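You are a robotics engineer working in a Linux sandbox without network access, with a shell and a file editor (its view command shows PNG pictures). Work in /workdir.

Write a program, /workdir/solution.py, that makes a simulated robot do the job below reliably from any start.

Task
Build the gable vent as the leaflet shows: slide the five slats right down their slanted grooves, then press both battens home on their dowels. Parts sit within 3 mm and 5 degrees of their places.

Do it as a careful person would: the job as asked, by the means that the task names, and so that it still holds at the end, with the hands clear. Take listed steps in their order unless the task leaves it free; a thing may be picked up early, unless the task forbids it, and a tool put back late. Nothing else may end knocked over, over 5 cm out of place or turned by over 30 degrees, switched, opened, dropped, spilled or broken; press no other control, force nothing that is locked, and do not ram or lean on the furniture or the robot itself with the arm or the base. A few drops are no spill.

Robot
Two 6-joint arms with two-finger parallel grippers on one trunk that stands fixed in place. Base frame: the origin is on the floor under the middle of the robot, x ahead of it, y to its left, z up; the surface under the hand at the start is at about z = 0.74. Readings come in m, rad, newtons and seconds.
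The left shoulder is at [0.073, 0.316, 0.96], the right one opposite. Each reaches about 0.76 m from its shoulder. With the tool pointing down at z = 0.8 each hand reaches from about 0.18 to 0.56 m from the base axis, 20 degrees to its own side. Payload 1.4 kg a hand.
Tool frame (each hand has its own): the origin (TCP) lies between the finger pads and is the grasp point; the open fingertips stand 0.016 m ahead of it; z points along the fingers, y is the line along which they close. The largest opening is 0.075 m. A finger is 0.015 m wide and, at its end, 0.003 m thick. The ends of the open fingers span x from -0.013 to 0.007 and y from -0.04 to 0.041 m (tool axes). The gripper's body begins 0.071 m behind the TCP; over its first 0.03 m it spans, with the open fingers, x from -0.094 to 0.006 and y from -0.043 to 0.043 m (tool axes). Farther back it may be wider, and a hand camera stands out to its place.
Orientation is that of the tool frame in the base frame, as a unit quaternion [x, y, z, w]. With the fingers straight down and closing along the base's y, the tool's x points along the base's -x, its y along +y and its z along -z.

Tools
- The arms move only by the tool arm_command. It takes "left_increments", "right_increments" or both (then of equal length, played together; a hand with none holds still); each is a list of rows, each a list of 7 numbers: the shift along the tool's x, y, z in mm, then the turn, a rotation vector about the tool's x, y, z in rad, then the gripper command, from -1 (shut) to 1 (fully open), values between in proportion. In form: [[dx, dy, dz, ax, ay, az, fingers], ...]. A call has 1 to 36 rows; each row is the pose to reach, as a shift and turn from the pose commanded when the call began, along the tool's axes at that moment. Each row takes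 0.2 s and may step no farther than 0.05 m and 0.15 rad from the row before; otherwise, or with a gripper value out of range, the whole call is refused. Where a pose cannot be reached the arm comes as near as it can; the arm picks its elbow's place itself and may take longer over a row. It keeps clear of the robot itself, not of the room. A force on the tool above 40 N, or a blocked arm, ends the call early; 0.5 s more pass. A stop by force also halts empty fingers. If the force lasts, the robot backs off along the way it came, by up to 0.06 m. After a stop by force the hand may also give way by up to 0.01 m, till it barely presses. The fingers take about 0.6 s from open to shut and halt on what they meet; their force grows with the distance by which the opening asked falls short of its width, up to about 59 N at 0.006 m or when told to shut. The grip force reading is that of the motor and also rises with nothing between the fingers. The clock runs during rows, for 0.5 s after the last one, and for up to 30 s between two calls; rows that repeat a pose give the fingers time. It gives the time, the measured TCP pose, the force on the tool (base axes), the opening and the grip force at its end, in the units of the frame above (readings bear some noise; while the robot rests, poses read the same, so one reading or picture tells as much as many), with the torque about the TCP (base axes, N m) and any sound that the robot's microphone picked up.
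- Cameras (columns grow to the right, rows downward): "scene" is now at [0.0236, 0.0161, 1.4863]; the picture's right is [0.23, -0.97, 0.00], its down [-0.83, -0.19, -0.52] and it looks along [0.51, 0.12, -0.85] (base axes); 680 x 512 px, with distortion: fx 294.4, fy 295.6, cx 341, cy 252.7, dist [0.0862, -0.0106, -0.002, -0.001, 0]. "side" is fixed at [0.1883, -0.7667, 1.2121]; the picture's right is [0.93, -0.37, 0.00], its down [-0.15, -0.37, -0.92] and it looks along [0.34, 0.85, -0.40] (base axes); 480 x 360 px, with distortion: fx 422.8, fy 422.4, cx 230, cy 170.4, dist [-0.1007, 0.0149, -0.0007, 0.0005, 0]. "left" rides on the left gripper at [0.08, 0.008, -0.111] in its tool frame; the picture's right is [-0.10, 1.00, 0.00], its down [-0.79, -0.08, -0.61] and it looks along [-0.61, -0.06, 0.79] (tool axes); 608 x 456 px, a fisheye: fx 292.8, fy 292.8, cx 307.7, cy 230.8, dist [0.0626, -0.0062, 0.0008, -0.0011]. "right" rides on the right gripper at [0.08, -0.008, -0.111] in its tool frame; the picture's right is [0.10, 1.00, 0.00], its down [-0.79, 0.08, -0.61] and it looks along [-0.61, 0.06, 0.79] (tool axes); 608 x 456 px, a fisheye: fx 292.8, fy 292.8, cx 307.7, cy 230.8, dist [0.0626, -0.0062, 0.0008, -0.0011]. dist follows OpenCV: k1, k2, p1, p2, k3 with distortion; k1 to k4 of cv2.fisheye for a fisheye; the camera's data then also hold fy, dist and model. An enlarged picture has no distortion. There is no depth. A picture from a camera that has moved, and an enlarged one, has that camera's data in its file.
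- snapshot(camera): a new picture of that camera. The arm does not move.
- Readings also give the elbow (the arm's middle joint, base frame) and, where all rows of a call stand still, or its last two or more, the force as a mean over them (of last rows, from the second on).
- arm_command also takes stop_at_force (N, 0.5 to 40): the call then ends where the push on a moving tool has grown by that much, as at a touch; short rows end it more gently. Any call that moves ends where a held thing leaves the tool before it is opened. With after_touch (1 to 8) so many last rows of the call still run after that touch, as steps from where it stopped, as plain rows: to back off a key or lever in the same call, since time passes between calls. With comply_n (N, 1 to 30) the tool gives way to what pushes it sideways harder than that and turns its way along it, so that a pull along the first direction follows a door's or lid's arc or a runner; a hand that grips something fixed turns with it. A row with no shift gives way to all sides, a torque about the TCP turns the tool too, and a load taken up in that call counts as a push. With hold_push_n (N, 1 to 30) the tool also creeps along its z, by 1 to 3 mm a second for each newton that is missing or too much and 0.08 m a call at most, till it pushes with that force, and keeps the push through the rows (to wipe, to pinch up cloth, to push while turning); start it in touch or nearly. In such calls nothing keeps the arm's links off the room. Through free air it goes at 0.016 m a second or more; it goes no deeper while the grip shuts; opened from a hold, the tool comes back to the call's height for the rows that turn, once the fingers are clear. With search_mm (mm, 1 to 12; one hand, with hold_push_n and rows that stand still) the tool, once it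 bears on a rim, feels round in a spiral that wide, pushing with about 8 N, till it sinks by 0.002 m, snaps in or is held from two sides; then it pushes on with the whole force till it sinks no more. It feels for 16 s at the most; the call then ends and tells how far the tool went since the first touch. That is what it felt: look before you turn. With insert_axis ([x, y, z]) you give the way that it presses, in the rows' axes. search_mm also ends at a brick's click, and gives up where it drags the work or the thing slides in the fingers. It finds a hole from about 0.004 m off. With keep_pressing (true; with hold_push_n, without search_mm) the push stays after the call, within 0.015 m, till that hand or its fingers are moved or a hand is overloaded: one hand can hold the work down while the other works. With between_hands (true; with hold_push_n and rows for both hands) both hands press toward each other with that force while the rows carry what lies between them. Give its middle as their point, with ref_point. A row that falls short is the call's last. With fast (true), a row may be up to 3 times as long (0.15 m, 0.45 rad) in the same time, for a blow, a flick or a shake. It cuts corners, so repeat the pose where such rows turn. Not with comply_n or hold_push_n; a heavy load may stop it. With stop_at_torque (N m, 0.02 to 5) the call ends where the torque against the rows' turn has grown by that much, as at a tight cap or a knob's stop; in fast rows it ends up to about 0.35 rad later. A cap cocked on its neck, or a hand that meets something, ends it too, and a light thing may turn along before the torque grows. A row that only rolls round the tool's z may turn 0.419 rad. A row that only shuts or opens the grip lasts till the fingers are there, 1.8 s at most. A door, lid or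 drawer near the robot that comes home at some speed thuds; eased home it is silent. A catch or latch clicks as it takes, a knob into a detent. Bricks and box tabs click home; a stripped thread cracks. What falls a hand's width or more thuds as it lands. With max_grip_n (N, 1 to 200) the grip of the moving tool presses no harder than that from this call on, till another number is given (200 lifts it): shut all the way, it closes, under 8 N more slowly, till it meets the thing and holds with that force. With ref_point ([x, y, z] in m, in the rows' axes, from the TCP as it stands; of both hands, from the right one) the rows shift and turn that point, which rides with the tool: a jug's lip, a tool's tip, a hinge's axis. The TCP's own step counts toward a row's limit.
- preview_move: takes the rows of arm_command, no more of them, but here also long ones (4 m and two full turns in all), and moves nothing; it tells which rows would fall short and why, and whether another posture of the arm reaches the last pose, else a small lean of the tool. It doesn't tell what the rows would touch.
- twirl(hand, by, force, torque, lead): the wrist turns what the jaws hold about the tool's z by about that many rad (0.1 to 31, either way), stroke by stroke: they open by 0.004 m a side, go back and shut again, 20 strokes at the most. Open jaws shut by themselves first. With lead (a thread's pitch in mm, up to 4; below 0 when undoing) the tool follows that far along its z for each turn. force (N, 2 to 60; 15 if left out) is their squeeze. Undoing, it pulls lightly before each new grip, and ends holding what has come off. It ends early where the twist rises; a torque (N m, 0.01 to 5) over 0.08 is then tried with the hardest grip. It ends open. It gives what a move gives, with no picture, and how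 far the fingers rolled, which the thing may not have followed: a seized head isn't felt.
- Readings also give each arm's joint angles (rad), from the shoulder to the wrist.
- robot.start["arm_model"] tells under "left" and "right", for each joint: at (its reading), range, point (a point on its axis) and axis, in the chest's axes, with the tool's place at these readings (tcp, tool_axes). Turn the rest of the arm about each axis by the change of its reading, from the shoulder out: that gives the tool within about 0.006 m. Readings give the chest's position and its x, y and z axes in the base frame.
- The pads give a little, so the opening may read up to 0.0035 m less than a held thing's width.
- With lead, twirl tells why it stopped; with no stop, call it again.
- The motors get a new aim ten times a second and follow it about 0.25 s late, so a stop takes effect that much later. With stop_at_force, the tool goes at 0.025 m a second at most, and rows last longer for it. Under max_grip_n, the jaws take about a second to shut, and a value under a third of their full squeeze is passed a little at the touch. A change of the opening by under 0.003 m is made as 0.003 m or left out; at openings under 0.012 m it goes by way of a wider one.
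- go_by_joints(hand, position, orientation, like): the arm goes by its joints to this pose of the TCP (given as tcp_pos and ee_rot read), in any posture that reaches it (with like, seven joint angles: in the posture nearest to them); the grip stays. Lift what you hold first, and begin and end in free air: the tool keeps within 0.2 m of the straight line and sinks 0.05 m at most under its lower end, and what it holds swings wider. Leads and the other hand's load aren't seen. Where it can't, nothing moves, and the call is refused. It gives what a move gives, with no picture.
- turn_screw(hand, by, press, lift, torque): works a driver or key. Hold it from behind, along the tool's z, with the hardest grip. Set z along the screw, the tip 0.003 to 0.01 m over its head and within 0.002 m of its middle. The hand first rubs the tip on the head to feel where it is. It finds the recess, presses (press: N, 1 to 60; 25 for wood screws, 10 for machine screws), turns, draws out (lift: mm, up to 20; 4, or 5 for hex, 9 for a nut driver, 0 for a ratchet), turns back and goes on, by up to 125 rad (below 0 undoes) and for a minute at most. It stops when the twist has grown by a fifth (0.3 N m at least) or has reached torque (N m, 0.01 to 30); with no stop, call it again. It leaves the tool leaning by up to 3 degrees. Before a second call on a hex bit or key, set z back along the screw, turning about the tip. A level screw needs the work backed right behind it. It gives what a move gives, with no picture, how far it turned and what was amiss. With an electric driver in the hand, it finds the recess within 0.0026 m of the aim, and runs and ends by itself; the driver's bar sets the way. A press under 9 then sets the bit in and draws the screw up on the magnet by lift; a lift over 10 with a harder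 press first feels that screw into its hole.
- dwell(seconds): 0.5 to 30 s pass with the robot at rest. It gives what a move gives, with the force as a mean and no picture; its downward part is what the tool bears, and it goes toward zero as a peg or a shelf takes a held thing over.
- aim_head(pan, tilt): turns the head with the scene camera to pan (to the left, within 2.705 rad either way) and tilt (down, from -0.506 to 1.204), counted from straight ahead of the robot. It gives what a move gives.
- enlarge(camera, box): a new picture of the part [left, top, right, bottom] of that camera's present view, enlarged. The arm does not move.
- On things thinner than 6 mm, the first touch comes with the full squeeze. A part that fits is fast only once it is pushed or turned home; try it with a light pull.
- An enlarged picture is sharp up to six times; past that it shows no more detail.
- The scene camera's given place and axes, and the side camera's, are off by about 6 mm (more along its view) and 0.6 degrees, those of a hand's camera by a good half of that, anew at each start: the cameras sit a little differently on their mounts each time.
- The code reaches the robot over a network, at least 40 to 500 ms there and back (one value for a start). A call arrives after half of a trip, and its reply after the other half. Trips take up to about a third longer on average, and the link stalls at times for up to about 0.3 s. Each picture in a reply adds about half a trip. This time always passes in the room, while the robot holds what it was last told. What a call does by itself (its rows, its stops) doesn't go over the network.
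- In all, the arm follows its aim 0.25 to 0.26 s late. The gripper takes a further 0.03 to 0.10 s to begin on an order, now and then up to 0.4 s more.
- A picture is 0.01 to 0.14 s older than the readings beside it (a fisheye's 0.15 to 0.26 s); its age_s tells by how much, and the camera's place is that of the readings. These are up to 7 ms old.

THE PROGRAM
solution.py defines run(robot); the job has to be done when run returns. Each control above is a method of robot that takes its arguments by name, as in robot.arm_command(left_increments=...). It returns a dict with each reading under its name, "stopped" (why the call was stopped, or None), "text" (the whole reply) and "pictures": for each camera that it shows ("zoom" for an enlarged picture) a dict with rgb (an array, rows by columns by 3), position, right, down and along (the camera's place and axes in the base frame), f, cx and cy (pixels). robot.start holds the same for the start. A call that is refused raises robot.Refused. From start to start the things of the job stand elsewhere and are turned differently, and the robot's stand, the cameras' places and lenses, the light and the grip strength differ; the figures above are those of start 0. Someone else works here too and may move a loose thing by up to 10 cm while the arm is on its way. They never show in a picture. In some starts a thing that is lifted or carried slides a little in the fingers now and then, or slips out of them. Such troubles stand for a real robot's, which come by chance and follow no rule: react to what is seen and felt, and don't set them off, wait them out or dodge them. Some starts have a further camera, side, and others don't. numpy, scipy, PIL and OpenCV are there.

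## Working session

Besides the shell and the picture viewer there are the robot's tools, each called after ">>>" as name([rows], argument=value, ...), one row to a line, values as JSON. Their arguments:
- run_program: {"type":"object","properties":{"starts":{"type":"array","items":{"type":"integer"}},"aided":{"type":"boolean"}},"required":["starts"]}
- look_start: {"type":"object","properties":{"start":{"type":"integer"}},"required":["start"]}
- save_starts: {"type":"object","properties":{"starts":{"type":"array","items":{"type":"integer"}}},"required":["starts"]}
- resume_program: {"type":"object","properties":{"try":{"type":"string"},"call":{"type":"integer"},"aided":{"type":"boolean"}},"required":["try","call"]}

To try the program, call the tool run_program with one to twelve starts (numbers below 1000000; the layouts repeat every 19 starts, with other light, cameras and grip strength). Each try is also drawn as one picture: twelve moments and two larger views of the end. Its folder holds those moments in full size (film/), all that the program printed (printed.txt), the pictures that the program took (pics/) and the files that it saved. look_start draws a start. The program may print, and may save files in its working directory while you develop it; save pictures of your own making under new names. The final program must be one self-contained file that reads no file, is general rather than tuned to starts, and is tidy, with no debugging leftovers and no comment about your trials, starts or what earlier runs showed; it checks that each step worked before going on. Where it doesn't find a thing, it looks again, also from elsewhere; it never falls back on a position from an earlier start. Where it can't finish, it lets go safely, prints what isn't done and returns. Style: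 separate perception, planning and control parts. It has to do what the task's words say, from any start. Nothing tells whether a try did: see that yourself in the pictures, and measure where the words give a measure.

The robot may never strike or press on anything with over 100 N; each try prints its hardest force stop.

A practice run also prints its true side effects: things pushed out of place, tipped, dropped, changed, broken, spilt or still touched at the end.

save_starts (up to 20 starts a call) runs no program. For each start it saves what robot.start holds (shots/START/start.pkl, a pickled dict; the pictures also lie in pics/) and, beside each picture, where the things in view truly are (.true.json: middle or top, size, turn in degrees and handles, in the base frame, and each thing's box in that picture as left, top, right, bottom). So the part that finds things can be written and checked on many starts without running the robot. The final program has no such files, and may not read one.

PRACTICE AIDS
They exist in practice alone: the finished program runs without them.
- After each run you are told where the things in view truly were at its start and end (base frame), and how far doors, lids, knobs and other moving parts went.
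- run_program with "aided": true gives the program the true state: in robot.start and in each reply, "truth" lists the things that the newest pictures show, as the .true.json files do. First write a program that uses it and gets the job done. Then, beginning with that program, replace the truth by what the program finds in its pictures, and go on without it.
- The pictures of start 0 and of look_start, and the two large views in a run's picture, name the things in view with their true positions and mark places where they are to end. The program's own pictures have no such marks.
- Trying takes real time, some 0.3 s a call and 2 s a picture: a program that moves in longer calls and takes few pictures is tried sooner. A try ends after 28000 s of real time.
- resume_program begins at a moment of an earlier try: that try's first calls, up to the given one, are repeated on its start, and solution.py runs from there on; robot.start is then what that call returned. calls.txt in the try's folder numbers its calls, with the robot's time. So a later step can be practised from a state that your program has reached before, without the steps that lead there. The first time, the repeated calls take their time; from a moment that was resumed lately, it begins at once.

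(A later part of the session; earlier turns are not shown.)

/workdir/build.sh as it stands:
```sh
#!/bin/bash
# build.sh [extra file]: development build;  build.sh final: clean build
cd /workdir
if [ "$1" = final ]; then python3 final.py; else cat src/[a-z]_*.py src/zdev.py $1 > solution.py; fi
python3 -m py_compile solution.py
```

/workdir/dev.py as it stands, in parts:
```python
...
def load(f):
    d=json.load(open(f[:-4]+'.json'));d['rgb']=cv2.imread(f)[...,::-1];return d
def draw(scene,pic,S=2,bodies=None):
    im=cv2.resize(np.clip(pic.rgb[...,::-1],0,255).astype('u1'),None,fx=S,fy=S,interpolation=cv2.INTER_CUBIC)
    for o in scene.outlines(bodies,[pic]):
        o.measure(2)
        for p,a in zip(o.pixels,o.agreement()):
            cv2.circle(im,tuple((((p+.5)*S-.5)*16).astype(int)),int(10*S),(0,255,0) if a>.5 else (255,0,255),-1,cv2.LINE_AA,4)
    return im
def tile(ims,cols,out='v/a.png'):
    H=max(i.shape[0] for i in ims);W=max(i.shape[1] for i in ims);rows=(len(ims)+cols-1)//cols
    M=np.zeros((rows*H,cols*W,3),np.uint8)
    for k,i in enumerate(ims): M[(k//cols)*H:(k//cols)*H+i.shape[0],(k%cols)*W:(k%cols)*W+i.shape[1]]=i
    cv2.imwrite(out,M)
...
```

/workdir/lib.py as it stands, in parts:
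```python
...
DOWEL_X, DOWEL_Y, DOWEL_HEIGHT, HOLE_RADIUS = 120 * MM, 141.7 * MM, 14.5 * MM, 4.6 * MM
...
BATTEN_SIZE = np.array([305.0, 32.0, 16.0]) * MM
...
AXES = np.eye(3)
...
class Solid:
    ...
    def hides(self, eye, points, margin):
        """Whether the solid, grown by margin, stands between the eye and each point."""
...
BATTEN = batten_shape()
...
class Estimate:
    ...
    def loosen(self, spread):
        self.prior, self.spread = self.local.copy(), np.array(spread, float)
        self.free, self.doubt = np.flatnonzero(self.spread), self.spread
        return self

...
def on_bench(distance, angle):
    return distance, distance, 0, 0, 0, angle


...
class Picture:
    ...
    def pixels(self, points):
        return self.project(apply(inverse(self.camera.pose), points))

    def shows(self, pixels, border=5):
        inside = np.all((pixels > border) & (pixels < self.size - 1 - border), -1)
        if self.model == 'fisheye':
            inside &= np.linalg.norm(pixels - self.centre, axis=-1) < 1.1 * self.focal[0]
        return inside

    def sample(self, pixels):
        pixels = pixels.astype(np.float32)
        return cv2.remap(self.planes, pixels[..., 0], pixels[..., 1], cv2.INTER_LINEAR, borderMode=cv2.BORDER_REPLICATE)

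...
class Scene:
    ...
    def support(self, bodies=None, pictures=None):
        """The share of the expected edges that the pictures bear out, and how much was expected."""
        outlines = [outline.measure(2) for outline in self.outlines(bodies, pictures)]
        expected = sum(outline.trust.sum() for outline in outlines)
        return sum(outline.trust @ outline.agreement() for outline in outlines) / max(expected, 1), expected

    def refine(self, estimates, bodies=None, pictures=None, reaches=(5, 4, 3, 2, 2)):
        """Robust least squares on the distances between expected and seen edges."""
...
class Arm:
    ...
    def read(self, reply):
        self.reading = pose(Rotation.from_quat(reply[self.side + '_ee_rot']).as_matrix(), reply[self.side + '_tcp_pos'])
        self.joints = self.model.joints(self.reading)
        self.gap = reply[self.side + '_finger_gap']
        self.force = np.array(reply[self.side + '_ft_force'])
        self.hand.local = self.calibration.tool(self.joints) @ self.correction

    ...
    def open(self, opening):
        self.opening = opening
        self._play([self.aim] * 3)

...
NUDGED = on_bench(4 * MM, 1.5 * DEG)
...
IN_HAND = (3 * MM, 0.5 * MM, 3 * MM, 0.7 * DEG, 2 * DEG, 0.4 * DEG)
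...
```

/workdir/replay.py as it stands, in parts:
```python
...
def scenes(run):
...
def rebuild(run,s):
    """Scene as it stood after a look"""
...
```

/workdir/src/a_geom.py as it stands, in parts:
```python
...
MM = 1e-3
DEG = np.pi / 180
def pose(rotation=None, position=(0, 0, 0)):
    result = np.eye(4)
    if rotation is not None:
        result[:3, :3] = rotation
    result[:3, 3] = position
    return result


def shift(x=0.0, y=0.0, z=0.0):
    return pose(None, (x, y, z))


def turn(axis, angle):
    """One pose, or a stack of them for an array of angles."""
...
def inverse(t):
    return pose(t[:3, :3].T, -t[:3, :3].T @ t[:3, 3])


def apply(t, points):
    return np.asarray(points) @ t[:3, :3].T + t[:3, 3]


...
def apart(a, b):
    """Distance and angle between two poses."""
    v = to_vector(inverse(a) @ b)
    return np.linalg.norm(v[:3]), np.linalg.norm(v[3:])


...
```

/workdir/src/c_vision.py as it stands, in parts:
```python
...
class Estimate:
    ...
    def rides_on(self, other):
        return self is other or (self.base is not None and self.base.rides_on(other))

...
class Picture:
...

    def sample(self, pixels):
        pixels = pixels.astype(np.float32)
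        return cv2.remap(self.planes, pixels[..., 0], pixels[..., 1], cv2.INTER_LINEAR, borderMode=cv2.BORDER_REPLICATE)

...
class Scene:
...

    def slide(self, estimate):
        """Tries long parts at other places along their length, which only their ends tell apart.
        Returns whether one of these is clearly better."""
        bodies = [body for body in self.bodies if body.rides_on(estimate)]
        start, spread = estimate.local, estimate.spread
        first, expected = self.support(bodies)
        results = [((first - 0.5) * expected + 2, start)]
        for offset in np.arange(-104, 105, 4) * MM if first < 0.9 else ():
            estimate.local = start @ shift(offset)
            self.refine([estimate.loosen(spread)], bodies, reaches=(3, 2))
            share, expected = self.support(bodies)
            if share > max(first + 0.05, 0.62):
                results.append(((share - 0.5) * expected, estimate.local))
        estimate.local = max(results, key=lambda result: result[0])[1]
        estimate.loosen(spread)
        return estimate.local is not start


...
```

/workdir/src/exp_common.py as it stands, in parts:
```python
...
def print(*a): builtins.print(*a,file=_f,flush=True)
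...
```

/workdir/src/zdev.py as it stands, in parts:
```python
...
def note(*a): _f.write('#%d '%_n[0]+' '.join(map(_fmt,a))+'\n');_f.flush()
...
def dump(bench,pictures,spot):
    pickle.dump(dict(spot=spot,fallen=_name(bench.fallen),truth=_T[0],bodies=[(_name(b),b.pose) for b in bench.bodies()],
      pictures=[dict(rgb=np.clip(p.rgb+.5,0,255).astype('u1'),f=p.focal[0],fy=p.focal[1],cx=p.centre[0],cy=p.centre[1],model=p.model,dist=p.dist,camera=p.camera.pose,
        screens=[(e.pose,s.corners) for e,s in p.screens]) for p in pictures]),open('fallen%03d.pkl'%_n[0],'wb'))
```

```bash
cd /workdir; cat replay.py; echo ------; cat t34.py; echo ------; cat dev.py | head -30; nproc; ls -d runs/*/scenes.pkl | wc -l
```

```text
from dev import *
def scenes(run):
    F=open(run+'/scenes.pkl','rb');S=[]
    while True:
        try: S.append(pickle.load(F))
        except EOFError: break
    files=[f for f in sorted(glob.glob(run+'/pics/*.png'),key=lambda f:int(os.path.basename(f).split('_')[0])) if ('left' in f or 'right' in f) and '/000_' not in f]
    for s in S:
        s['files']=[files.pop(0) for c in s['cams']]
        assert all(c[0] in f for c,f in zip(s['cams'],s['files'])),(s['n'],s['files'])
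    return S
def rebuild(run,s):
    """Scene as it stood after a look"""
    shapes=dict(frame=FRAME,rack=RACK,slat=SLAT,batten=BATTEN)
    B={n:Body(shapes[n.rstrip('01234')],p) for n,p,_ in s['bodies']}
    screens=[(Estimate(p),Solid(c)) for p,c in s['screens']]
    pics=[]
    for i,(side,cam,*_) in enumerate(s['cams']):
        pics.append(Picture(load(s['files'][i]),Estimate(cam),screens))
    return Scene(pics,list(B.values())),B
------
from replay import *
import sys
N=0
for run in sorted(sum([glob.glob('runs/'+a+'*') for a in sys.argv[1:]],[])):
    F=open(run+'/scenes.pkl','rb');S=[]
    while True:
        try: S.append(pickle.load(F))
        except EOFError: break
    out=[];prev=None
    for s in S:
        cur=None
        for n,p,b in s['bodies']:
            if b=='hand' and n[0]=='b':
                cur=n
                for c in s['cams']:
                    if c[0]=='right':
                        t=inverse(p)@c[2];z=t[:3,2]
                        if cur!=prev: out.append((t[0,3]*1e3,t[2,3]*1e3,np.degrees(np.arctan2(z[0],-z[2]))))
        prev=cur
    print(run[5:],*['(%.0f,%.0f,%.0f)'%o for o in out],end=' ; ')
------
import os,json,pickle,glob,time
os.environ['OMP_NUM_THREADS']='1';os.environ['OPENBLAS_NUM_THREADS']='1'
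_src=''.join(open(f).read() for f in sorted(glob.glob('/workdir/src/[a-z]_*.py')))
open('/workdir/lib.py','w').write(_src)
from lib import *
np.set_printoptions(precision=2,suppress=True,linewidth=200)
def truth(s):
    T={}
    for f in glob.glob(f'shots/{s}/pics/*.true.json'):
        for t in json.load(open(f))['things']: T[(t['name'],tuple(t['centre']))]=t
    return [t for k,t in sorted(T.items())]
def tp(t): return flat(*t['centre'],t['yaw']*DEG)
def load(f):
    d=json.load(open(f[:-4]+'.json'));d['rgb']=cv2.imread(f)[...,::-1];return d
def draw(scene,pic,S=2,bodies=None):
    im=cv2.resize(np.clip(pic.rgb[...,::-1],0,255).astype('u1'),None,fx=S,fy=S,interpolation=cv2.INTER_CUBIC)
    for o in scene.outlines(bodies,[pic]):
        o.measure(2)
        for p,a in zip(o.pixels,o.agreement()):
            cv2.circle(im,tuple((((p+.5)*S-.5)*16).astype(int)),int(10*S),(0,255,0) if a>.5 else (255,0,255),-1,cv2.LINE_AA,4)
    return im
def tile(ims,cols,out='v/a.png'):
    H=max(i.shape[0] for i in ims);W=max(i.shape[1] for i in ims);rows=(len(ims)+cols-1)//cols
    M=np.zeros((rows*H,cols*W,3),np.uint8)
    for k,i in enumerate(ims): M[(k//cols)*H:(k//cols)*H+i.shape[0],(k%cols)*W:(k%cols)*W+i.shape[1]]=i
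    cv2.imwrite(out,M)
def mmdeg(v): return np.r_[v[:3]*1000,v[3:]/DEG]
def rpose(r,s): return pose(Rotation.from_quat(r[s+'_ee_rot']).as_matrix(),r[s+'_tcp_pos'])
import lib
lib.dump=lib.note=lambda *a:None;lib.truths=lambda *a:None;lib.watch=lambda *a:None
2
127
```

```bash
cd /workdir; cat > t42.py <<'E'
from replay import *
run='runs/045_start205'
for s in scenes(run):
    if s['n'] not in (244,246,261,273,311,332,362): continue
    sc,B=rebuild(run,s);b=B['batten0'];start=b.local
    spread=IN_HAND if s['n']>250 else on_bench(3*MM,1*DEG)
    first,e=sc.support([b]);out=[]
    for o in np.arange(-44,45,4)*MM:
        b.local=start@shift(o);sc.refine([b.loosen(spread)],[b],reaches=(3,2))
        sh,ex=sc.support([b]);out.append('%d:%.2f/%.1f'%((inverse(start)@b.local)[0,3]/MM,sh,(sh-.5)*ex))
    print(s['n'],'first %.2f %.1f (%d)'%(first,(first-.5)*e,e),*out)
E
python3 t42.py
```

```text
244 first 0.84 8.0 (23) -43:0.65/3.2 -39:0.65/3.3 -35:0.65/3.5 -31:0.65/3.4 -27:0.66/3.8 -24:0.67/3.9 -20:0.66/3.6 -13:0.69/4.5 -13:0.70/4.6 -7:0.73/5.4 0:0.84/8.0 0:0.84/8.1 0:0.83/8.0 7:0.67/4.0 10:0.64/3.5 14:0.64/3.3 19:0.60/2.6 24:0.60/2.6 27:0.63/3.0 32:0.68/3.9 36:0.73/4.6 39:0.75/4.9 43:0.79/5.4
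246 first 0.78 6.2 (21) -43:0.78/6.2 -39:0.78/6.0 -35:0.78/6.2 -31:0.78/6.2 -27:0.78/6.0 -23:0.78/6.2 -19:0.78/6.1 -15:0.78/6.1 -11:0.78/6.2 -7:0.78/6.2 -3:0.78/6.1 0:0.78/6.2 4:0.78/6.2 8:0.78/6.1 12:0.78/6.1 16:0.78/6.2 20:0.78/6.1 24:0.78/6.0 28:0.78/6.2 32:0.78/6.1 36:0.78/6.0 40:0.78/6.2 44:0.78/6.1
261 first 0.70 10.1 (49) -43:0.44/-3.3 -40:0.45/-2.8 -35:0.46/-2.0 -31:0.47/-1.7 -25:0.51/0.4 -23:0.51/0.5 -20:0.53/1.4 -15:0.56/3.1 -10:0.70/9.7 -8:0.73/11.1 -4:0.69/9.1 0:0.70/10.1 6:0.65/7.3 8:0.68/9.1 8:0.68/9.1 16:0.54/1.9 16:0.53/1.6 24:0.51/0.3 25:0.51/0.4 30:0.49/-0.3 33:0.48/-0.9 40:0.46/-1.7 44:0.44/-2.7
273 first 0.66 7.9 (48) -43:0.43/-3.5 -37:0.48/-1.3 -36:0.47/-1.5 -32:0.52/0.8 -27:0.53/1.6 -22:0.64/6.6 -19:0.69/9.2 -18:0.70/9.9 -13:0.62/5.9 -8:0.62/6.0 0:0.64/6.6 0:0.68/8.6 1:0.66/7.6 9:0.65/7.4 9:0.67/8.0 17:0.52/0.8 18:0.52/0.9 26:0.49/-0.3 26:0.49/-0.4 32:0.46/-2.0 35:0.45/-2.7 40:0.44/-3.3 43:0.40/-5.4
311 first 0.76 10.8 (41) -42:0.60/5.4 -36:0.66/8.7 -36:0.67/8.9 -29:0.68/9.4 -27:0.79/15.4 -27:0.77/14.6 -18:0.73/11.9 -16:0.72/10.7 -11:0.72/10.7 -11:0.73/10.9 -5:0.75/11.0 -1:0.76/11.1 4:0.79/11.7 7:0.80/11.8 11:0.80/11.8 15:0.79/11.5 19:0.81/12.0 22:0.78/11.3 26:0.76/10.6 30:0.74/10.4 35:0.69/8.6 39:0.62/6.1 43:0.63/6.3
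332 first 0.68 6.4 (35) -40:0.61/4.8 -37:0.62/4.7 -33:0.65/5.9 -31:0.65/5.8 -26:0.69/6.7 -22:0.70/7.3 -18:0.71/7.5 -15:0.71/7.6 -11:0.70/7.2 -8:0.70/7.2 -4:0.68/6.6 0:0.69/6.6 4:0.70/6.7 8:0.69/6.5 11:0.72/7.4 15:0.72/7.5 20:0.71/7.0 23:0.70/6.8 28:0.67/6.1 32:0.64/5.1 36:0.59/3.6 40:0.54/1.8 43:0.53/1.5
362 first 0.80 15.1 (50) -42:0.55/2.4 -41:0.55/2.3 -35:0.55/2.7 -30:0.58/4.0 -26:0.60/4.8 -23:0.61/5.3 -17:0.63/6.7 -17:0.63/6.7 -13:0.64/7.0 -8:0.65/7.5 -3:0.73/11.5 0:0.80/15.0 2:0.72/10.9 8:0.68/9.2 12:0.66/8.2 17:0.66/8.1 18:0.66/7.9 24:0.67/8.2 27:0.68/8.4 33:0.75/12.0 33:0.74/11.8 39:0.75/12.2 43:0.61/5.6
```

View /workdir/runs/045_start205/look244.jpg

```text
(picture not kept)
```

```bash
cd /workdir; grep -n "BATTEN_SIZE =\|^IN_HAND\|^ON_DOWELS\|BATTEN_SIZE," src/*.py | head; grep -n "def hides" -B12 -A14 src/b_*.py; echo; grep -c "did not find its dowels" runs/0[34]*/out.txt | grep -v ":0"; ls runs/0[34]*/out.txt | wc -l; cat runs/0[34]*/out.txt | grep SETBACK | cut -d' ' -f3- | sort | uniq -c | sort -rn
```

```text
src/b_parts.py:14:BATTEN_SIZE = np.array([305.0, 32.0, 16.0]) * MM
src/b_parts.py:154:    shape = Shape().add_box(BATTEN_SIZE, 1.2 * MM)
src/f_bench.py:13:IN_HAND = (3 * MM, 0.5 * MM, 3 * MM, 0.7 * DEG, 2 * DEG, 0.4 * DEG)
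src/f_bench.py:18:ON_DOWELS = (0.4 * MM, 0.4 * MM, 4 * MM, 1 * DEG, 1.5 * DEG, 0.15 * DEG)
51-        points = []
52-        for a, b, c in self.corners[ConvexHull(self.corners).simplices]:
53-            a, b, c = min(itertools.permutations((a, b, c)), key=lambda t: -np.linalg.norm(t[1] - t[2]))
54-            u, v = np.meshgrid(*(np.linspace(0, 1, int(np.linalg.norm(end - a) / spacing) + 2) for end in (b, c)))
55-            inside = u + v < 1.001
56-            points.append(a + np.outer(u[inside], b - a) + np.outer(v[inside], c - a))
57-        return np.unique(np.round(np.vstack(points), 4), axis=0)
58-
59-    def distance(self, points):
60-        """Never more than the true distance; below 0 inside."""
61-        return (points @ self.normals.T + self.offsets).max(-1)
62-
63:    def hides(self, eye, points, margin):
64-        """Whether the solid, grown by margin, stands between the eye and each point."""
65-        start = self.normals @ eye + self.offsets - margin
66-        if start.max() < 0:
67-            return np.zeros(len(points), bool)
68-        slope = (points - eye) @ self.normals.T
69-        slope[np.abs(slope) < 1e-12] = 1e-12
70-        crossing = -start / slope
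71-        enters = np.where(slope < 0, crossing, 0).max(1)
72-        leaves = np.where(slope > 0, crossing, 1).min(1)
73-        return np.maximum(enters, 0) < np.minimum(leaves, 1)
74-
75-
76-def nearest(points, obstacles, least=0.05):
77-    """The least distance from points to (pose, solid) pairs, if it is under `least`."""

runs/038_start78/out.txt:5
runs/039_start86/out.txt:1
runs/045_start205/out.txt:2
69
     74 injected
     51 a fallen part is not to be found
     24 a thing has slid a long way
     23 a step is out of reach
     17 a thing is not where it was
     10 the right hand has lost its load
     10 the fallen part lies where no hand gets at it
     10 not all parts are to be found
      8 the batten did not find its dowels
      7 the slat did not find its grooves
      6 the held part is not to be made out
      5 the right hand missed its grip
      4 something is in the way of the left hand
      3 the left arm finds no free way
      3 something is in the way of the right hand
      2 the part does not go down where it is to stand
      2 the left hand missed its grip
      2 the left hand has lost its load
      2 the batten goes right down without snapping home, so it is upside down
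      1 the right arm was stopped: stopped in row 2 (right hand): the arm was blocked; the commanded pose is now the measured one
      1 the right arm did not get where it should
      1 the left arm was stopped: stopped in row 10 (left hand): the force on the tool passed its limit at 40 N (the readings are from after the stop); the commanded pose is now the measured one
```

```bash
cd /workdir; cat > t43.py <<'E'
from replay import *
import sys,multiprocessing as mp
OFFS=np.arange(-40,40.1,0.5)*MM
def profile(scene,batten):
    ring=turn('z',np.arange(8)*45*DEG)[:,:3,0]
    pattern=np.vstack([ring*2*MM,ring*7.5*MM])
    out=[]
    for pic in scene.pictures:
        eye=pic.camera.pose[:3,3];le=apply(inverse(batten.pose),eye)
        for end in (-1,1):
            c=np.array([[(end*DOWEL_Y+o,y,np.sign(le[2])*BATTEN_SIZE[2]/2) for y in np.arange(-2,2.1,1)*MM] for o in OFFS])
            pts=apply(batten.pose,(c[:,:,None]+pattern).reshape(-1,3))
            px=pic.pixels(pts)
            v=pic.sample(px.reshape(len(OFFS),-1,2)).reshape(len(OFFS),5,16,4)
            inner,outer=v[...,:8,0].mean(-1),v[...,8:,0].min(-1)
            sc=((outer-inner)/(outer+20)*v[...,8:,3].mean(-1)).max(1)
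            mid=apply(batten.pose,c[:,2]);ok=pic.shows(pic.pixels(mid),10)&((mid-eye)@pic.camera.pose[:3,2]>.02)
            for e,s in pic.screens:
                back=inverse(e.pose);ok&=~s.hides(apply(back,eye),apply(back,mid),2*MM)
            out.append(np.where(ok,sc,np.nan))
    return np.array(out)
def do(run):
    R=[]
    try: S=scenes(run)
    except Exception as e: return R
    for s in S:
        held=[n for n,p,b in s['bodies'] if b=='hand' and n[0]=='b']
        if not held or len(s['cams'])<2: continue
        sc,B=rebuild(run,s);b=B[held[0]]
        F=B['frame'].pose;h=apply(inverse(F),b.pose[:3,3])
        R.append((run,s['n'],h[2],profile(sc,b),sc.support([b])[0]))
    return R
if __name__=='__main__':
    runs=sorted(os.path.dirname(f) for f in glob.glob('runs/*/scenes.pkl'))
    with mp.Pool(2) as p: R=sum(p.map(do,runs),[])
    pickle.dump(R,open('/tmp/holes.pkl','wb'));print(len(R))
E
time python3 t43.py; cat > t44.py <<'E'
import pickle,numpy as np,warnings;warnings.simplefilter('ignore')
R=pickle.load(open('/tmp/holes.pkl','rb'));O=np.arange(-40,40.1,.5)
rows=[]
for run,n,h,P,sh in R:
    p=np.nan_to_num(P,nan=-1).max(0);i=p.argmax();far=np.where(abs(O-O[i])>6,p,-1).max()
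    rows.append((run[5:],n,h*1e3,O[i],p[i],far,sh))
A=np.array([r[2:] for r in rows])
for name,m in (('above',A[:,0]>24),('on dowels',A[:,0]<=24)):
    B=A[m];print(name,len(B))
    for lo,hi in ((-2,.1),(.1,.2),(.2,.3),(.3,.4),(.4,.5),(.5,1)):
        k=(B[:,2]>=lo)&(B[:,2]<hi);o=abs(B[k,1])
        print('  score %.1f-%.1f n=%d  <=1:%d <=2:%d <=4:%d >4:%d'%(lo,hi,k.sum(),(o<=1).sum(),((o>1)&(o<=2)).sum(),((o>2)&(o<=4)).sum(),(o>4).sum()))
    print('  runner-up pct',np.round(np.percentile(B[:,3],[50,90,99,100]),2))
for r in rows:
    if abs(r[3])>2 and r[4]>.15: print('%s #%d h%.0f off %.1f score %.2f next %.2f share %.2f'%r)
E
python3 t44.py
```

```text
68
above 49
  score -2.0-0.1 n=6  <=1:0 <=2:0 <=4:0 >4:6
  score 0.1-0.2 n=1  <=1:0 <=2:1 <=4:0 >4:0
  score 0.2-0.3 n=0  <=1:0 <=2:0 <=4:0 >4:0
  score 0.3-0.4 n=4  <=1:4 <=2:0 <=4:0 >4:0
  score 0.4-0.5 n=10  <=1:9 <=2:0 <=4:0 >4:1
  score 0.5-1.0 n=28  <=1:19 <=2:4 <=4:0 >4:5
  runner-up pct [0.   0.01 0.04 0.04]
on dowels 19
  score -2.0-0.1 n=4  <=1:0 <=2:0 <=4:0 >4:4
  score 0.1-0.2 n=0  <=1:0 <=2:0 <=4:0 >4:0
  score 0.2-0.3 n=0  <=1:0 <=2:0 <=4:0 >4:0
  score 0.3-0.4 n=1  <=1:1 <=2:0 <=4:0 >4:0
  score 0.4-0.5 n=5  <=1:2 <=2:0 <=4:0 >4:3
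  score 0.5-1.0 n=9  <=1:9 <=2:0 <=4:0 >4:0
  runner-up pct [0.   0.05 0.08 0.09]
045_start205 #261 h54 off -8.0 score 0.52 next 0.00 share 0.70
045_start205 #267 h28 off -14.0 score 0.55 next 0.00 share 0.66
045_start205 #273 h27 off -19.0 score 0.53 next 0.02 share 0.66
045_start205 #277 h28 off -24.5 score 0.54 next -0.00 share 0.64
045_start205 #282 h27 off -29.5 score 0.53 next -0.00 share 0.63
045_start205 #286 h15 off -33.5 score 0.45 next 0.04 share 0.69
045_start205 #290 h15 off -34.0 score 0.50 next 0.04 share 0.66
045_start205 #294 h15 off -34.0 score 0.50 next 0.06 share 0.67
045_start205 #311 h55 off -26.5 score 0.45 next -0.00 share 0.76
real	0m8.242s
user	0m8.028s
sys	0m0.406s
```

```bash
cd /workdir; python3 - <<'E'
p='src/c_vision.py';s=open(p).read()
old='''    def slide(self, estimate):
        """Tries long parts at other places along their length, which only their ends tell apart.
        Returns whether one of these is clearly better."""
        bodies = [body for body in self.bodies if body.rides_on(estimate)]
        start, spread = estimate.local, estimate.spread
        first, expected = self.support(bodies)
'''
new='''    def hole_offset(self, batten):
        """How far along its length a batten's holes show from where they are expected, or None if none shows.
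        A hole is a dark spot on the middle line with wood all round it."""
        offsets, spokes = np.arange(-80, 81) * 0.5 * MM, turn('z', np.arange(8) * 45 * DEG)[:, :3, 0]
        merits = np.zeros(len(offsets))
        for picture, end, aside in itertools.product(self.pictures, (-1, 1), np.arange(-2, 3) * MM):
            face = np.sign(apply(inverse(batten.pose), picture.camera.pose[:3, 3])[2]) * BATTEN_SIZE[2] / 2
            spots = np.outer(offsets, AXES[0]) + (end * DOWEL_Y, aside, face)
            inside, around = (picture.sample(picture.pixels(apply(batten.pose, spots[:, None] + radius * spokes)))
                              for radius in (2 * MM, 7.5 * MM))
            rim = around[..., 0].min(1)
            merit = (rim - inside[..., 0].mean(1)) / (rim + 20) * around[..., 3].mean(1)
            merits = np.maximum(merits, merit * picture.sees(apply(batten.pose, spots)))
        weights = np.maximum(merits - 0.7 * merits.max(), 0) * (np.abs(offsets - offsets[merits.argmax()]) < 5 * MM)
        return weights @ offsets / weights.sum() if merits.max() > 0.25 else None

    def slide(self, estimate):
        """Tries long parts at other places along their length, which only their holes and ends tell apart.
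        Returns whether one of these is clearly better."""
        bodies = [body for body in self.bodies if body.rides_on(estimate)]
        start, spread = estimate.local, estimate.spread
        offset = self.hole_offset(estimate) if estimate.shape is BATTEN else None
        note('holes', offset and offset / MM)
        if offset is not None:
            if abs(offset) > 2 * MM:
                estimate.local = start @ shift(offset)
                estimate.loosen((0.3 * MM, *spread[1:]))
            return estimate.local is not start
        first, expected = self.support(bodies)
'''
assert old in s;s=s.replace(old,new)
old='''    def sample(self, pixels):
'''
new='''    def sees(self, points):
        """Which of the points are in the picture and not behind the robot."""
        eye, along = self.camera.pose[:3, 3], self.camera.pose[:3, 2]
        seen = self.shows(self.pixels(points), 10) & ((points - eye) @ along > 0.02)
        for estimate, solid in self.screens:
            back = inverse(estimate.pose)
            seen &= ~solid.hides(apply(back, eye), apply(back, points), 2 * MM)
        return seen

    def sample(self, pixels):
'''
assert s.count(old)==1;s=s.replace(old,new)
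open(p,'w').write(s)
E
grep -n "def apply" -A4 src/a_*.py; grep -n "\.look(\|\.inspect(\|\.slide(" src/*.py | cut -c1-170; sed -n 72,95p src/i_skills.py; grep -n "doubt" src/*.py | cut -c1-150; cat final.py
```

```text
47:def apply(t, points):
48-    return np.asarray(points) @ t[:3, :3].T + t[:3, 3]
49-
50-
51:def apply_each(poses, points):
52-    """The same points under each pose of a stack."""
53-    return np.swapaxes(poses[..., :3, :3] @ points.T + poses[..., :3, 3:], -1, -2)
54-
55-
src/exp8.py:12:        go(S,L,next(S.viewpoints(L,spot,tw,.33)));B.look([L])
src/exp8.py:19:        go(S,L,shift(-.015,0,.045)@G(lean,flip));B.look([L],[(B.rack,NUDGED)])
src/exp8.py:20:        L.glide(G(lean,flip)@shift(z=-.03));L.settle(G(lean,flip)@shift(z=-.03));B.look([L],[(B.rack,NUDGED)])
src/f_bench.py:275:        if placed and any([scene.slide(estimate) for estimate, _ in loose if not estimate.rides_on(self.frame)]):
src/f_bench.py:288:        scene = self.look(arms, loose)
src/i_skills.py:73:        self.bench.inspect(self.rig.arms, self.bench.frame, [(worker.load, SLID)] if worker.load else [])
src/i_skills.py:82:        self.bench.inspect(eyes, root, [(root, spread)])
src/i_skills.py:85:            self.bench.inspect(eyes, root, [(root, spread)])
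src/i_skills.py:89:            self.bench.inspect(eyes, root, loose)
src/i_skills.py:129:        self.bench.look([arm], [(part, IN_HAND)])
src/i_skills.py:161:        self.bench.inspect([arm], rack, [(rack, on_bench(6 * MM, 2 * DEG))], again=False)
src/i_skills.py:183:        self.bench.inspect([arm], frame, [(frame, on_bench(8 * MM, 3 * DEG))], again=False)
src/i_skills.py:190:            if self.bench.belies(self.bench.inspect(self.rig.arms, frame, [(part, IN_HAND)]), part, 0.58):
src/i_skills.py:216:        self.bench.inspect(self.rig.arms, frame, [(slat, IN_HAND)])
src/i_skills.py:239:            scene = self.bench.inspect(self.rig.arms, frame, [(part, spread)])
src/i_skills.py:257:        self.bench.inspect(self.rig.arms, frame, [(part, IN_HAND)])
src/i_skills.py:295:            self.bench.inspect(self.rig.arms, frame, [(batten, IN_HAND)])
src/j_job.py:41:            pictures = bench.look([arm], learn=False).pictures
src/j_job.py:58:                pictures += [picture.freeze() for picture in bench.look([arm], learn=False).pictures]
src/j_job.py:70:                if not bench.find(thing, bench.look([arm]).pictures, 0.13):
            self.step_aside(observer)
        self.bench.inspect(self.rig.arms, self.bench.frame, [(worker.load, SLID)] if worker.load else [])

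    def grip(self, arm, part, hold, width, loose=(), deeper=0.0):
        """Puts the open fingers round a part and shuts them."""
        root, is_held = part.base if part.base is self.bench.rack else part, self.bench.is_held(part)
        eyes, spread = self.rig.arms if is_held else [arm], ASKEW if is_held or part is self.bench.fallen else NUDGED
        poised = hold @ shift(z=-6 * MM)
        arm.opening = opening_for(width)
        self.go(arm, part.pose @ hold @ APPROACH if is_held else self.space.above(arm, part.pose @ hold, 60 * MM))
        self.bench.inspect(eyes, root, [(root, spread)])
        if is_held or arm.opening < width + PLAY / 2:
            arm.settle(part.pose @ hold @ shift(z=-30 * MM), within=3 * MM)
            self.bench.inspect(eyes, root, [(root, spread)])
            arm.settle(part.pose @ poised @ shift(z=-3 * MM), within=1.0 * MM)
        else:
            arm.glide(part.pose @ hold @ shift(z=-30 * MM), part.pose @ poised)
            self.bench.inspect(eyes, root, loose)
        if apart(arm.pose, part.pose @ poised)[0] > 11 * MM:
            raise Setback(f'something is in the way of the {arm.side} hand')
        arm.settle(part.pose @ hold, within=1.8 * MM)
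        if deeper:
            arm.glide(part.pose @ hold @ shift(z=deeper))
        arm.close()
src/c_vision.py:23:        self.free, self.doubt = np.flatnonzero(self.spread), self.spread
src/c_vision.py:283:                estimate.doubt = np.zeros(6)
src/c_vision.py:284:                estimate.doubt[estimate.free] = np.sqrt(np.diag(covariance))[low:high] * estimate.spread[estimate.free]
src/d_kin.py:95:    def learn(self, joints, seen, doubt):
src/d_kin.py:97:        self.sightings.append((joints, seen, np.hypot(doubt, self.SCATTER)))
src/e_arm.py:47:            self.calibration.learn(self.joints, self.pose, self.hand.doubt)
import ast,glob,re,collections
src=''.join(open(f).read() for f in sorted(glob.glob('/workdir/src/[a-z]_*.py')))
DEV={'dump','note','watch','truths','seated','traced'}
def dev(n):
    if isinstance(n,ast.Expr): return dev(n.value)
    if isinstance(n,ast.Call): return isinstance(n.func,ast.Name) and n.func.id in DEV
    if isinstance(n,ast.IfExp): return dev(n.body) and dev(n.orelse)
    if isinstance(n,ast.If): return not n.orelse and all(map(dev,n.body))
    return False
tree=ast.parse(src);drop=set();keep=set()
for n in ast.walk(tree):
    if isinstance(n,ast.stmt) and dev(n): drop|=set(range(n.lineno,n.end_lineno+1))
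lines=src.split('\n')
out='\n'.join(l for i,l in enumerate(lines,1) if i not in drop)
tree=ast.parse(out)
# every dropped line held dev statements only
for n in ast.walk(ast.parse(src)):
    if isinstance(n,ast.stmt) and n.lineno in drop: assert dev(n),lines[n.lineno-1]
out=re.sub(r'\n{4,}','\n\n\n',out).rstrip()+'\n'
open('/workdir/solution.py','w').write(out)
words=collections.Counter(re.findall(r'[A-Za-z_]\w*',out))
defs=[n.name for n in ast.walk(tree) if isinstance(n,(ast.FunctionDef,ast.ClassDef))]
defs+=[n.id for n in ast.walk(tree) if isinstance(n,ast.Name) and isinstance(n.ctx,ast.Store)]
defs+=[n.attr for n in ast.walk(tree) if isinstance(n,ast.Attribute) and isinstance(n.ctx,ast.Store)]
print('used once:',sorted({d for d in defs if words[d]<2}))
for fn in ast.walk(tree):
    if isinstance(fn,ast.FunctionDef):
        st={n.id for n in ast.walk(fn) if isinstance(n,ast.Name) and isinstance(n.ctx,ast.Store)}|{a.arg for a in fn.args.args}
        ld={n.id for n in ast.walk(fn) if isinstance(n,ast.Name) and isinstance(n.ctx,ast.Load)}
        if st-ld-{'_','self'}: print('unused in',fn.name,st-ld-{'_','self'})
import builtins
known=set(defs)|set(dir(builtins))|{a.arg for n in ast.walk(tree) if isinstance(n,ast.arguments) for a in n.args+n.kwonlyargs+[x for x in (n.vararg,n.kwarg) if x]}|{a.asname or a.name for n in ast.walk(tree) if isinstance(n,(ast.Import,ast.ImportFrom)) for a in n.names}|{n.name for n in ast.walk(tree) if isinstance(n,ast.ExceptHandler)}
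print('undefined:',{n.id for n in ast.walk(tree) if isinstance(n,ast.Name)}-known)
print('lines',out.count('\n'),'longest',max(map(len,out.split('\n'))),'over 130:',sum(len(l)>130 for l in out.split('\n')), 'over 120:',sum(len(l)>120 for l in out.split('\n')))
```

```bash
cd /workdir; cat > t45.py <<'E'
from replay import *
import sys,multiprocessing as mp
def do(run):
    R=[]
    for s in scenes(run):
        sc,B=rebuild(run,s)
        for n,p,base in s['bodies']:
            if n[0]!='b' or base=='frame': continue
            b=B[n];d=min(np.linalg.norm(q.camera.pose[:3,3]-p[:3,3]) for q in sc.pictures)
            if base is None and (d>.3 or len(sc.pictures)>1): continue
            t=time.time();o=sc.hole_offset(b);t=time.time()-t;after=None
            if o is not None and abs(o)>2*MM:
                b.loosen(IN_HAND if base else NUDGED);sc.slide(b);sc.refine([b],[b]);after=sc.hole_offset(b)
            R.append((run[5:],s['n'],base,o,after,t))
    return R
if __name__=='__main__':
    with mp.Pool(2) as p: R=sum(p.map(do,sorted(glob.glob('runs/'+sys.argv[1]+'*'))),[])
    for base in ('hand',None):
        Q=[r for r in R if r[2]==base];o=np.array([r[3] for r in Q if r[3] is not None])*1e3
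        k=abs(o)<=2;print(base,len(Q),'seen',len(o),'mean %.2f sd %.2f'%(o[k].mean(),o[k].std()),'time %.3f'%np.mean([r[5] for r in Q]))
        for r in Q:
            if r[3] is not None and abs(r[3])>2*MM: print('   ',r[0],r[1],'%.1f'%(r[3]*1e3),'->',r[4] and '%.1f'%(r[4]*1e3))
E
python3 t45.py 045; df -h /workdir | tail -1
```

```text
hand 68 seen 57 mean -0.12 sd 0.47 time 0.060
    045_start205 261 -7.8 -> 0.3
    045_start205 267 -13.7 -> 0.3
    045_start205 273 -19.2 -> 0.2
    045_start205 277 -24.3 -> 0.2
    045_start205 282 -29.8 -> 0.2
    045_start205 286 -33.8 -> 0.2
    045_start205 290 -33.9 -> 0.2
    045_start205 294 -33.9 -> 0.2
    045_start205 311 -26.5 -> 0.4
    045_start213 298 -2.2 -> -0.2
None 54 seen 18 mean -0.56 sd 0.52 time 0.030
/dev/vda        252G  5.3G   76G   7% /
```

```bash
cd /workdir; cat > t46.py <<'E'
import glob,re,numpy as np,collections,sys
C=collections.Counter()
for f in sorted(sum([glob.glob('runs/'+a+'*/out.txt') for a in sys.argv[1:]],[])):
    seq=[];kind=None
    for l in open(f):
        if 'take slat' in l: kind='slat'
        if 'take batten' in l: kind='batten'
        m=re.match(r'#(\d+) align \[(.*)\]',l)
        if m: seq.append(np.array(re.findall(r'-?\d+\.\d*',m[2]),float));n=m[1]
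        elif seq and ('entered' in l or 'SETBACK' in l):
            x=np.array(seq)[:,0];C[kind,len(seq)]+=1
            if len(x)>=2 and np.any((x[1:]*x[:-1]>0)&(np.minimum(abs(x[1:]),abs(x[:-1]))>1.8)): print(f[5:-8],n,kind,x,l.strip()[:70])
            seq=[]
print(sorted(C.items(),key=str))
E
python3 t46.py 02 03 04; grep -B4 "did not find its grooves" runs/0[34]*/out.txt | grep "entered" | cut -c1-120
```

```text
023_start33 327 batten [-3.3 -3.1 -3.4 -3.1] #330 entered [-1.8  1.4 14.4 -1.4  2.8 -0.6]
024_start40 342 batten [-5.7 -4.2 -5.9 -3.8] #342 SETBACK the right hand does not come to rest where it should
026_start43 462 batten [ 4.5 -3.  -3.8  8.3] #462 SETBACK the right hand does not come to rest where it should
033_start46 191 slat [ 1.6  2.1  2.4 -2.5] #194 entered [-0.4  1.4 56.6 -0.4  2.3 56.4]
041_start94 595 batten [-2.6 -2.3  3.5 -2.5] #599 entered [  4.    1.1  13.6   4.    1.4  14.6]
045_start205 282 batten [5.9 5.1 5.3 4.9] #286 entered [-2.1 -1.1 16.4 -1.5 -2.5 -2.3]
[(('batten', 1), 88), (('batten', 2), 73), (('batten', 3), 46), (('batten', 4), 46), (('slat', 1), 346), (('slat', 2), 171), (('slat', 3), 28), (('slat', 4), 10)]
runs/030_start33/out.txt-#65 entered [  1.5   5.1  69.9   1.5   5.   70. ]
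runs/032_start19/out.txt-#286 entered [-4.4 10.  72.1 -3.9 25.4 69.3]
runs/032_start19/out.txt-#320 entered [  8.7  22.5  69.7   8.7  23.9  68.5]
runs/032_start20/out.txt-#238 entered [ 2.8  0.7 63.2  4.  -1.6 85.7]
runs/032_start20/out.txt-#270 entered [ 3.5  1.3 61.7  4.6 -2.4 84.5]
runs/038_start76/out.txt-#121 entered [-3.1  1.8 57.2 -2.6 10.  70.5]
runs/039_start87/out.txt-#65 entered [-0.8  3.8 69.7 -0.7  4.2 63.4]
```

```bash
cd /workdir; ./build.sh; md5sum solution.py
```

```text
83573a77e206171513018fb2aaf4a063  solution.py
```

>>> run_program(starts=[205,33,40,43,78,94], aided=true)

```text
start 205: the program ran to its end; ended at 746 s after 333 calls; force stops 0; side effects: none; picture: runs/046_start205/film.png
truly, at the start (base frame, m): vent frame middle [0.557, -0.111, 0.779], turned 77.0 degrees; cedar slat middle [0.397, 0.252, 0.787], turned -104.0 degrees; cedar slat middle [0.45, 0.238, 0.787], turned -104.0 degrees; cedar slat middle [0.503, 0.224, 0.787], turned -104.0 degrees; cedar slat middle [0.557, 0.211, 0.787], turned -104.0 degrees; cedar slat middle [0.61, 0.197, 0.787], turned -104.0 degrees; cedar batten middle [0.553, -0.333, 0.748], turned -89.0 degrees; cedar batten middle [0.578, -0.54, 0.748], turned -41.0 degrees; slat rack middle [0.503, 0.224, 0.757], turned -104.0 degrees
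truly, at the end (base frame, m): vent frame middle [0.44, -0.131, 0.779], turned -179.0 degrees; cedar slat middle [0.439, -0.047, 0.774], turned 1.0 degrees; cedar slat middle [0.439, -0.093, 0.774], turned 1.0 degrees; cedar slat middle [0.439, -0.139, 0.774], turned 1.0 degrees; cedar slat middle [0.44, -0.185, 0.774], turned 1.0 degrees; cedar slat middle [0.441, -0.231, 0.774], turned -179.0 degrees; cedar batten middle [0.32, -0.133, 0.812], turned 1.0 degrees; cedar batten middle [0.559, -0.129, 0.812], turned 1.0 degrees; slat rack middle [0.501, 0.225, 0.757], turned -105.0 degrees

start 33: the program ran to its end; ended at 578 s after 310 calls; force stops 0; side effects: none; picture: runs/046_start33/film.png
truly, at the start (base frame, m): vent frame middle [0.512, 0.085, 0.779], turned -88.0 degrees; cedar slat middle [0.36, 0.353, 0.787], turned -75.0 degrees; cedar slat middle [0.414, 0.367, 0.787], turned -75.0 degrees; cedar slat middle [0.467, 0.382, 0.787], turned -75.0 degrees; cedar slat middle [0.52, 0.396, 0.787], turned -75.0 degrees; cedar slat middle [0.573, 0.411, 0.787], turned -75.0 degrees; cedar batten middle [0.553, -0.124, 0.748], turned 85.0 degrees; cedar batten middle [0.49, -0.307, 0.748], turned 101.0 degrees; slat rack middle [0.467, 0.382, 0.757], turned -75.0 degrees
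truly, at the end (base frame, m): vent frame middle [0.433, -0.098, 0.779], turned -89.0 degrees; cedar slat middle [0.35, -0.098, 0.774], turned -89.0 degrees; cedar slat middle [0.396, -0.098, 0.774], turned -89.0 degrees; cedar slat middle [0.442, -0.097, 0.774], turned -89.0 degrees; cedar slat middle [0.488, -0.097, 0.774], turned -89.0 degrees; cedar slat middle [0.534, -0.096, 0.774], turned -89.0 degrees; cedar batten middle [0.435, -0.218, 0.812], turned 91.0 degrees; cedar batten middle [0.432, 0.022, 0.812], turned 91.0 degrees; slat rack middle [0.465, 0.381, 0.757], turned -75.0 degrees

start 40: the program ran to its end; ended at 645 s after 349 calls; force stops 0; side effects: none; picture: runs/046_start40/film.png
truly, at the start (base frame, m): vent frame middle [0.506, -0.095, 0.779], turned -89.0 degrees; cedar slat middle [0.418, 0.329, 0.787], turned -118.0 degrees; cedar slat middle [0.467, 0.304, 0.787], turned -118.0 degrees; cedar slat middle [0.515, 0.278, 0.787], turned -118.0 degrees; cedar slat middle [0.564, 0.253, 0.787], turned -118.0 degrees; cedar slat middle [0.613, 0.228, 0.787], turned -118.0 degrees; cedar batten middle [0.504, -0.265, 0.748], turned -92.0 degrees; cedar batten middle [0.538, -0.353, 0.748], turned 82.0 degrees; slat rack middle [0.515, 0.278, 0.757], turned -118.0 degrees
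truly, at the end (base frame, m): vent frame middle [0.492, -0.055, 0.779], turned -80.0 degrees; cedar slat middle [0.41, -0.07, 0.774], turned 100.0 degrees; cedar slat middle [0.455, -0.061, 0.774], turned 100.0 degrees; cedar slat middle [0.501, -0.053, 0.774], turned 100.0 degrees; cedar slat middle [0.546, -0.045, 0.774], turned 100.0 degrees; cedar slat middle [0.592, -0.039, 0.774], turned 100.0 degrees; cedar batten middle [0.472, 0.063, 0.812], turned -80.0 degrees; cedar batten middle [0.512, -0.174, 0.812], turned 100.0 degrees; slat rack middle [0.516, 0.279, 0.757], turned -118.0 degrees

start 43: the program ran to its end; ended at 652 s after 357 calls; force stops 0; side effects: none; picture: runs/046_start43/film.png
truly, at the start (base frame, m): vent frame middle [0.485, 0.008, 0.779], turned -97.0 degrees; cedar slat middle [0.385, 0.301, 0.787], turned -81.0 degrees; cedar slat middle [0.44, 0.309, 0.787], turned -81.0 degrees; cedar slat middle [0.494, 0.318, 0.787], turned -81.0 degrees; cedar slat middle [0.548, 0.327, 0.787], turned -81.0 degrees; cedar slat middle [0.603, 0.336, 0.787], turned -81.0 degrees; cedar batten middle [0.563, -0.25, 0.748], turned -80.0 degrees; cedar batten middle [0.579, -0.357, 0.748], turned -90.0 degrees; slat rack middle [0.494, 0.318, 0.757], turned -81.0 degrees
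truly, at the end (base frame, m): vent frame middle [0.497, -0.078, 0.779], turned -80.0 degrees; cedar slat middle [0.415, -0.093, 0.774], turned -80.0 degrees; cedar slat middle [0.46, -0.085, 0.774], turned -80.0 degrees; cedar slat middle [0.505, -0.076, 0.774], turned -80.0 degrees; cedar slat middle [0.55, -0.069, 0.774], turned -80.0 degrees; cedar slat middle [0.596, -0.061, 0.774], turned -80.0 degrees; cedar batten middle [0.475, 0.04, 0.812], turned -80.0 degrees; cedar batten middle [0.517, -0.197, 0.812], turned -80.0 degrees; slat rack middle [0.495, 0.32, 0.757], turned -82.0 degrees

start 78: the program ran to its end; ended at 750 s after 324 calls; force stops 0; side effects: none; picture: runs/046_start78/film.png
truly, at the start (base frame, m): vent frame middle [0.506, -0.095, 0.779], turned -89.0 degrees; cedar slat middle [0.418, 0.329, 0.787], turned -118.0 degrees; cedar slat middle [0.467, 0.304, 0.787], turned -118.0 degrees; cedar slat middle [0.515, 0.278, 0.787], turned -118.0 degrees; cedar slat middle [0.564, 0.253, 0.787], turned -118.0 degrees; cedar slat middle [0.613, 0.228, 0.787], turned -118.0 degrees; cedar batten middle [0.504, -0.265, 0.748], turned -92.0 degrees; cedar batten middle [0.538, -0.353, 0.748], turned 82.0 degrees; slat rack middle [0.515, 0.278, 0.757], turned -118.0 degrees
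truly, at the end (base frame, m): vent frame middle [0.477, -0.081, 0.779], turned -90.0 degrees; cedar slat middle [0.394, -0.081, 0.774], turned 90.0 degrees; cedar slat middle [0.44, -0.082, 0.774], turned 90.0 degrees; cedar slat middle [0.486, -0.081, 0.774], turned 90.0 degrees; cedar slat middle [0.532, -0.081, 0.774], turned 90.0 degrees; cedar slat middle [0.578, -0.081, 0.774], turned 90.0 degrees; cedar batten middle [0.478, -0.201, 0.812], turned -90.0 degrees; cedar batten middle [0.476, 0.039, 0.812], turned 90.0 degrees; slat rack middle [0.518, 0.279, 0.757], turned -118.0 degrees

start 94: the program ran to its end; ended at 611 s after 303 calls; force stops 0; side effects: none; picture: runs/046_start94/film.png
truly, at the start (base frame, m): vent frame middle [0.475, 0.058, 0.779], turned -84.0 degrees; cedar slat middle [0.358, 0.35, 0.787], turned -72.0 degrees; cedar slat middle [0.411, 0.367, 0.787], turned -72.0 degrees; cedar slat middle [0.463, 0.384, 0.787], turned -72.0 degrees; cedar slat middle [0.515, 0.401, 0.787], turned -72.0 degrees; cedar slat middle [0.568, 0.418, 0.787], turned -72.0 degrees; cedar batten middle [0.511, -0.192, 0.748], turned -92.0 degrees; cedar batten middle [0.565, -0.331, 0.748], turned 88.0 degrees; slat rack middle [0.463, 0.384, 0.757], turned -72.0 degrees
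truly, at the end (base frame, m): vent frame middle [0.511, 0.025, 0.779], turned -70.0 degrees; cedar slat middle [0.432, -0.003, 0.774], turned -70.0 degrees; cedar slat middle [0.475, 0.013, 0.774], turned -70.0 degrees; cedar slat middle [0.518, 0.028, 0.774], turned -70.0 degrees; cedar slat middle [0.562, 0.044, 0.774], turned -70.0 degrees; cedar slat middle [0.605, 0.059, 0.774], turned 110.0 degrees; cedar batten middle [0.552, -0.088, 0.812], turned -70.0 degrees; cedar batten middle [0.47, 0.138, 0.812], turned 110.0 degrees; slat rack middle [0.466, 0.385, 0.757], turned -72.0 degrees
```

```bash
cd /workdir; for d in runs/046*; do echo "== $d printed=$(wc -c < $d/printed.txt)"; grep "SETBACK\|Traceback\|slid" $d/out.txt | cut -c1-150 | tr '\n' ';'; echo; sed -n '/take batten/,$p' $d/out.txt | grep "holes\|align\|entered" | awk '{printf "%s ", ($2=="holes")? "h"$3 : ($2=="align")? "A" : "E|"} END{print ""}'; done; python3 t46.py 046; python3 t45.py 046
```

```text
== runs/046_start205 printed=0
#286 SETBACK a thing is not where it was;
h-1.1 h0.371 h0.564 A h0.446 E| hNone hNone h0.147 h-0.0798 h-0.0273 A h0.0378 A h-0.182 E| 
== runs/046_start33 printed=0

h-0.886 h0.305 h0.03 A h0.157 E| h-0.836 h1.4 h0.693 A h-0.343 E| 
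== runs/046_start40 printed=0
#25 SETBACK a thing has slid a long way;
h-0.307 h-0.647 h0.323 A h0.224 A h0.267 A h0.00773 E| h-0.355 h-1.09 h-0.745 A h-0.495 A h-0.629 A h-0.334 E| 
== runs/046_start43 printed=0
#263 slid;#263 SETBACK a thing has slid a long way;
hNone h-1.06 h0.74 h-0.108 A h-0.174 A h-0.169 E| h-0.574 h0.0182 h0.242 A h0.302 E| 
== runs/046_start78 printed=0

hNone hNone hNone A hNone E| h-0.731 h-0.00914 h-0.382 A h-0.253 A h-0.265 E| 
== runs/046_start94 printed=0

h-0.957 h-0.0924 h-0.528 A h-0.367 A h-0.476 E| h-0.496 h-0.0853 h-0.314 A h-0.443 A h0.37 E| 
[(('batten', 1), 5), (('batten', 2), 5), (('batten', 3), 2), (('slat', 1), 15), (('slat', 2), 10), (('slat', 3), 4), (('slat', 4), 1)]
hand 47 seen 43 mean -0.04 sd 0.45 time 0.040
None 50 seen 21 mean -0.70 sd 0.31 time 0.020
    046_start205 225 -2.9 -> 0.1
```

```bash
cd /workdir; cat > t47.py <<'E'
from t43 import *
run='runs/046_start78';ims=[]
for s in scenes(run):
    held=[n for n,p,b in s['bodies'] if b=='hand' and n[0]=='b']
    if held and len(s['cams'])==2:
        sc,B=rebuild(run,s);b=B[held[0]];P=profile(sc,b)
        print(s['n'],held,np.nan_to_num(P,nan=-1).max(1),np.nan_to_num(P,nan=-1)[:,80])
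        if len(ims)<2: ims.append(draw(sc,sc.pictures[0],1.3,[b]))
tile(ims,2,'/tmp/a.png')
E
python3 t47.py
```

```text
259 ['batten1'] [-1. -0. -1. -1.] [-1. -1. -1. -1.]
265 ['batten1'] [-1. -0. -1. -1.] [-1. -1. -1. -1.]
269 ['batten1'] [-1. -0. -1. -1.] [-1. -1. -1. -1.]
296 ['batten0'] [ 0.66  0.15 -1.   -0.  ] [ 0.66  0.12 -1.   -1.  ]
302 ['batten0'] [ 0.7   0.23 -1.    0.  ] [ 0.7   0.22 -1.   -1.  ]
306 ['batten0'] [ 0.66  0.23 -1.    0.  ] [ 0.66  0.22 -1.   -1.  ]
310 ['batten0'] [ 0.65  0.21 -1.   -0.  ] [ 0.65  0.2  -1.   -1.  ]
```

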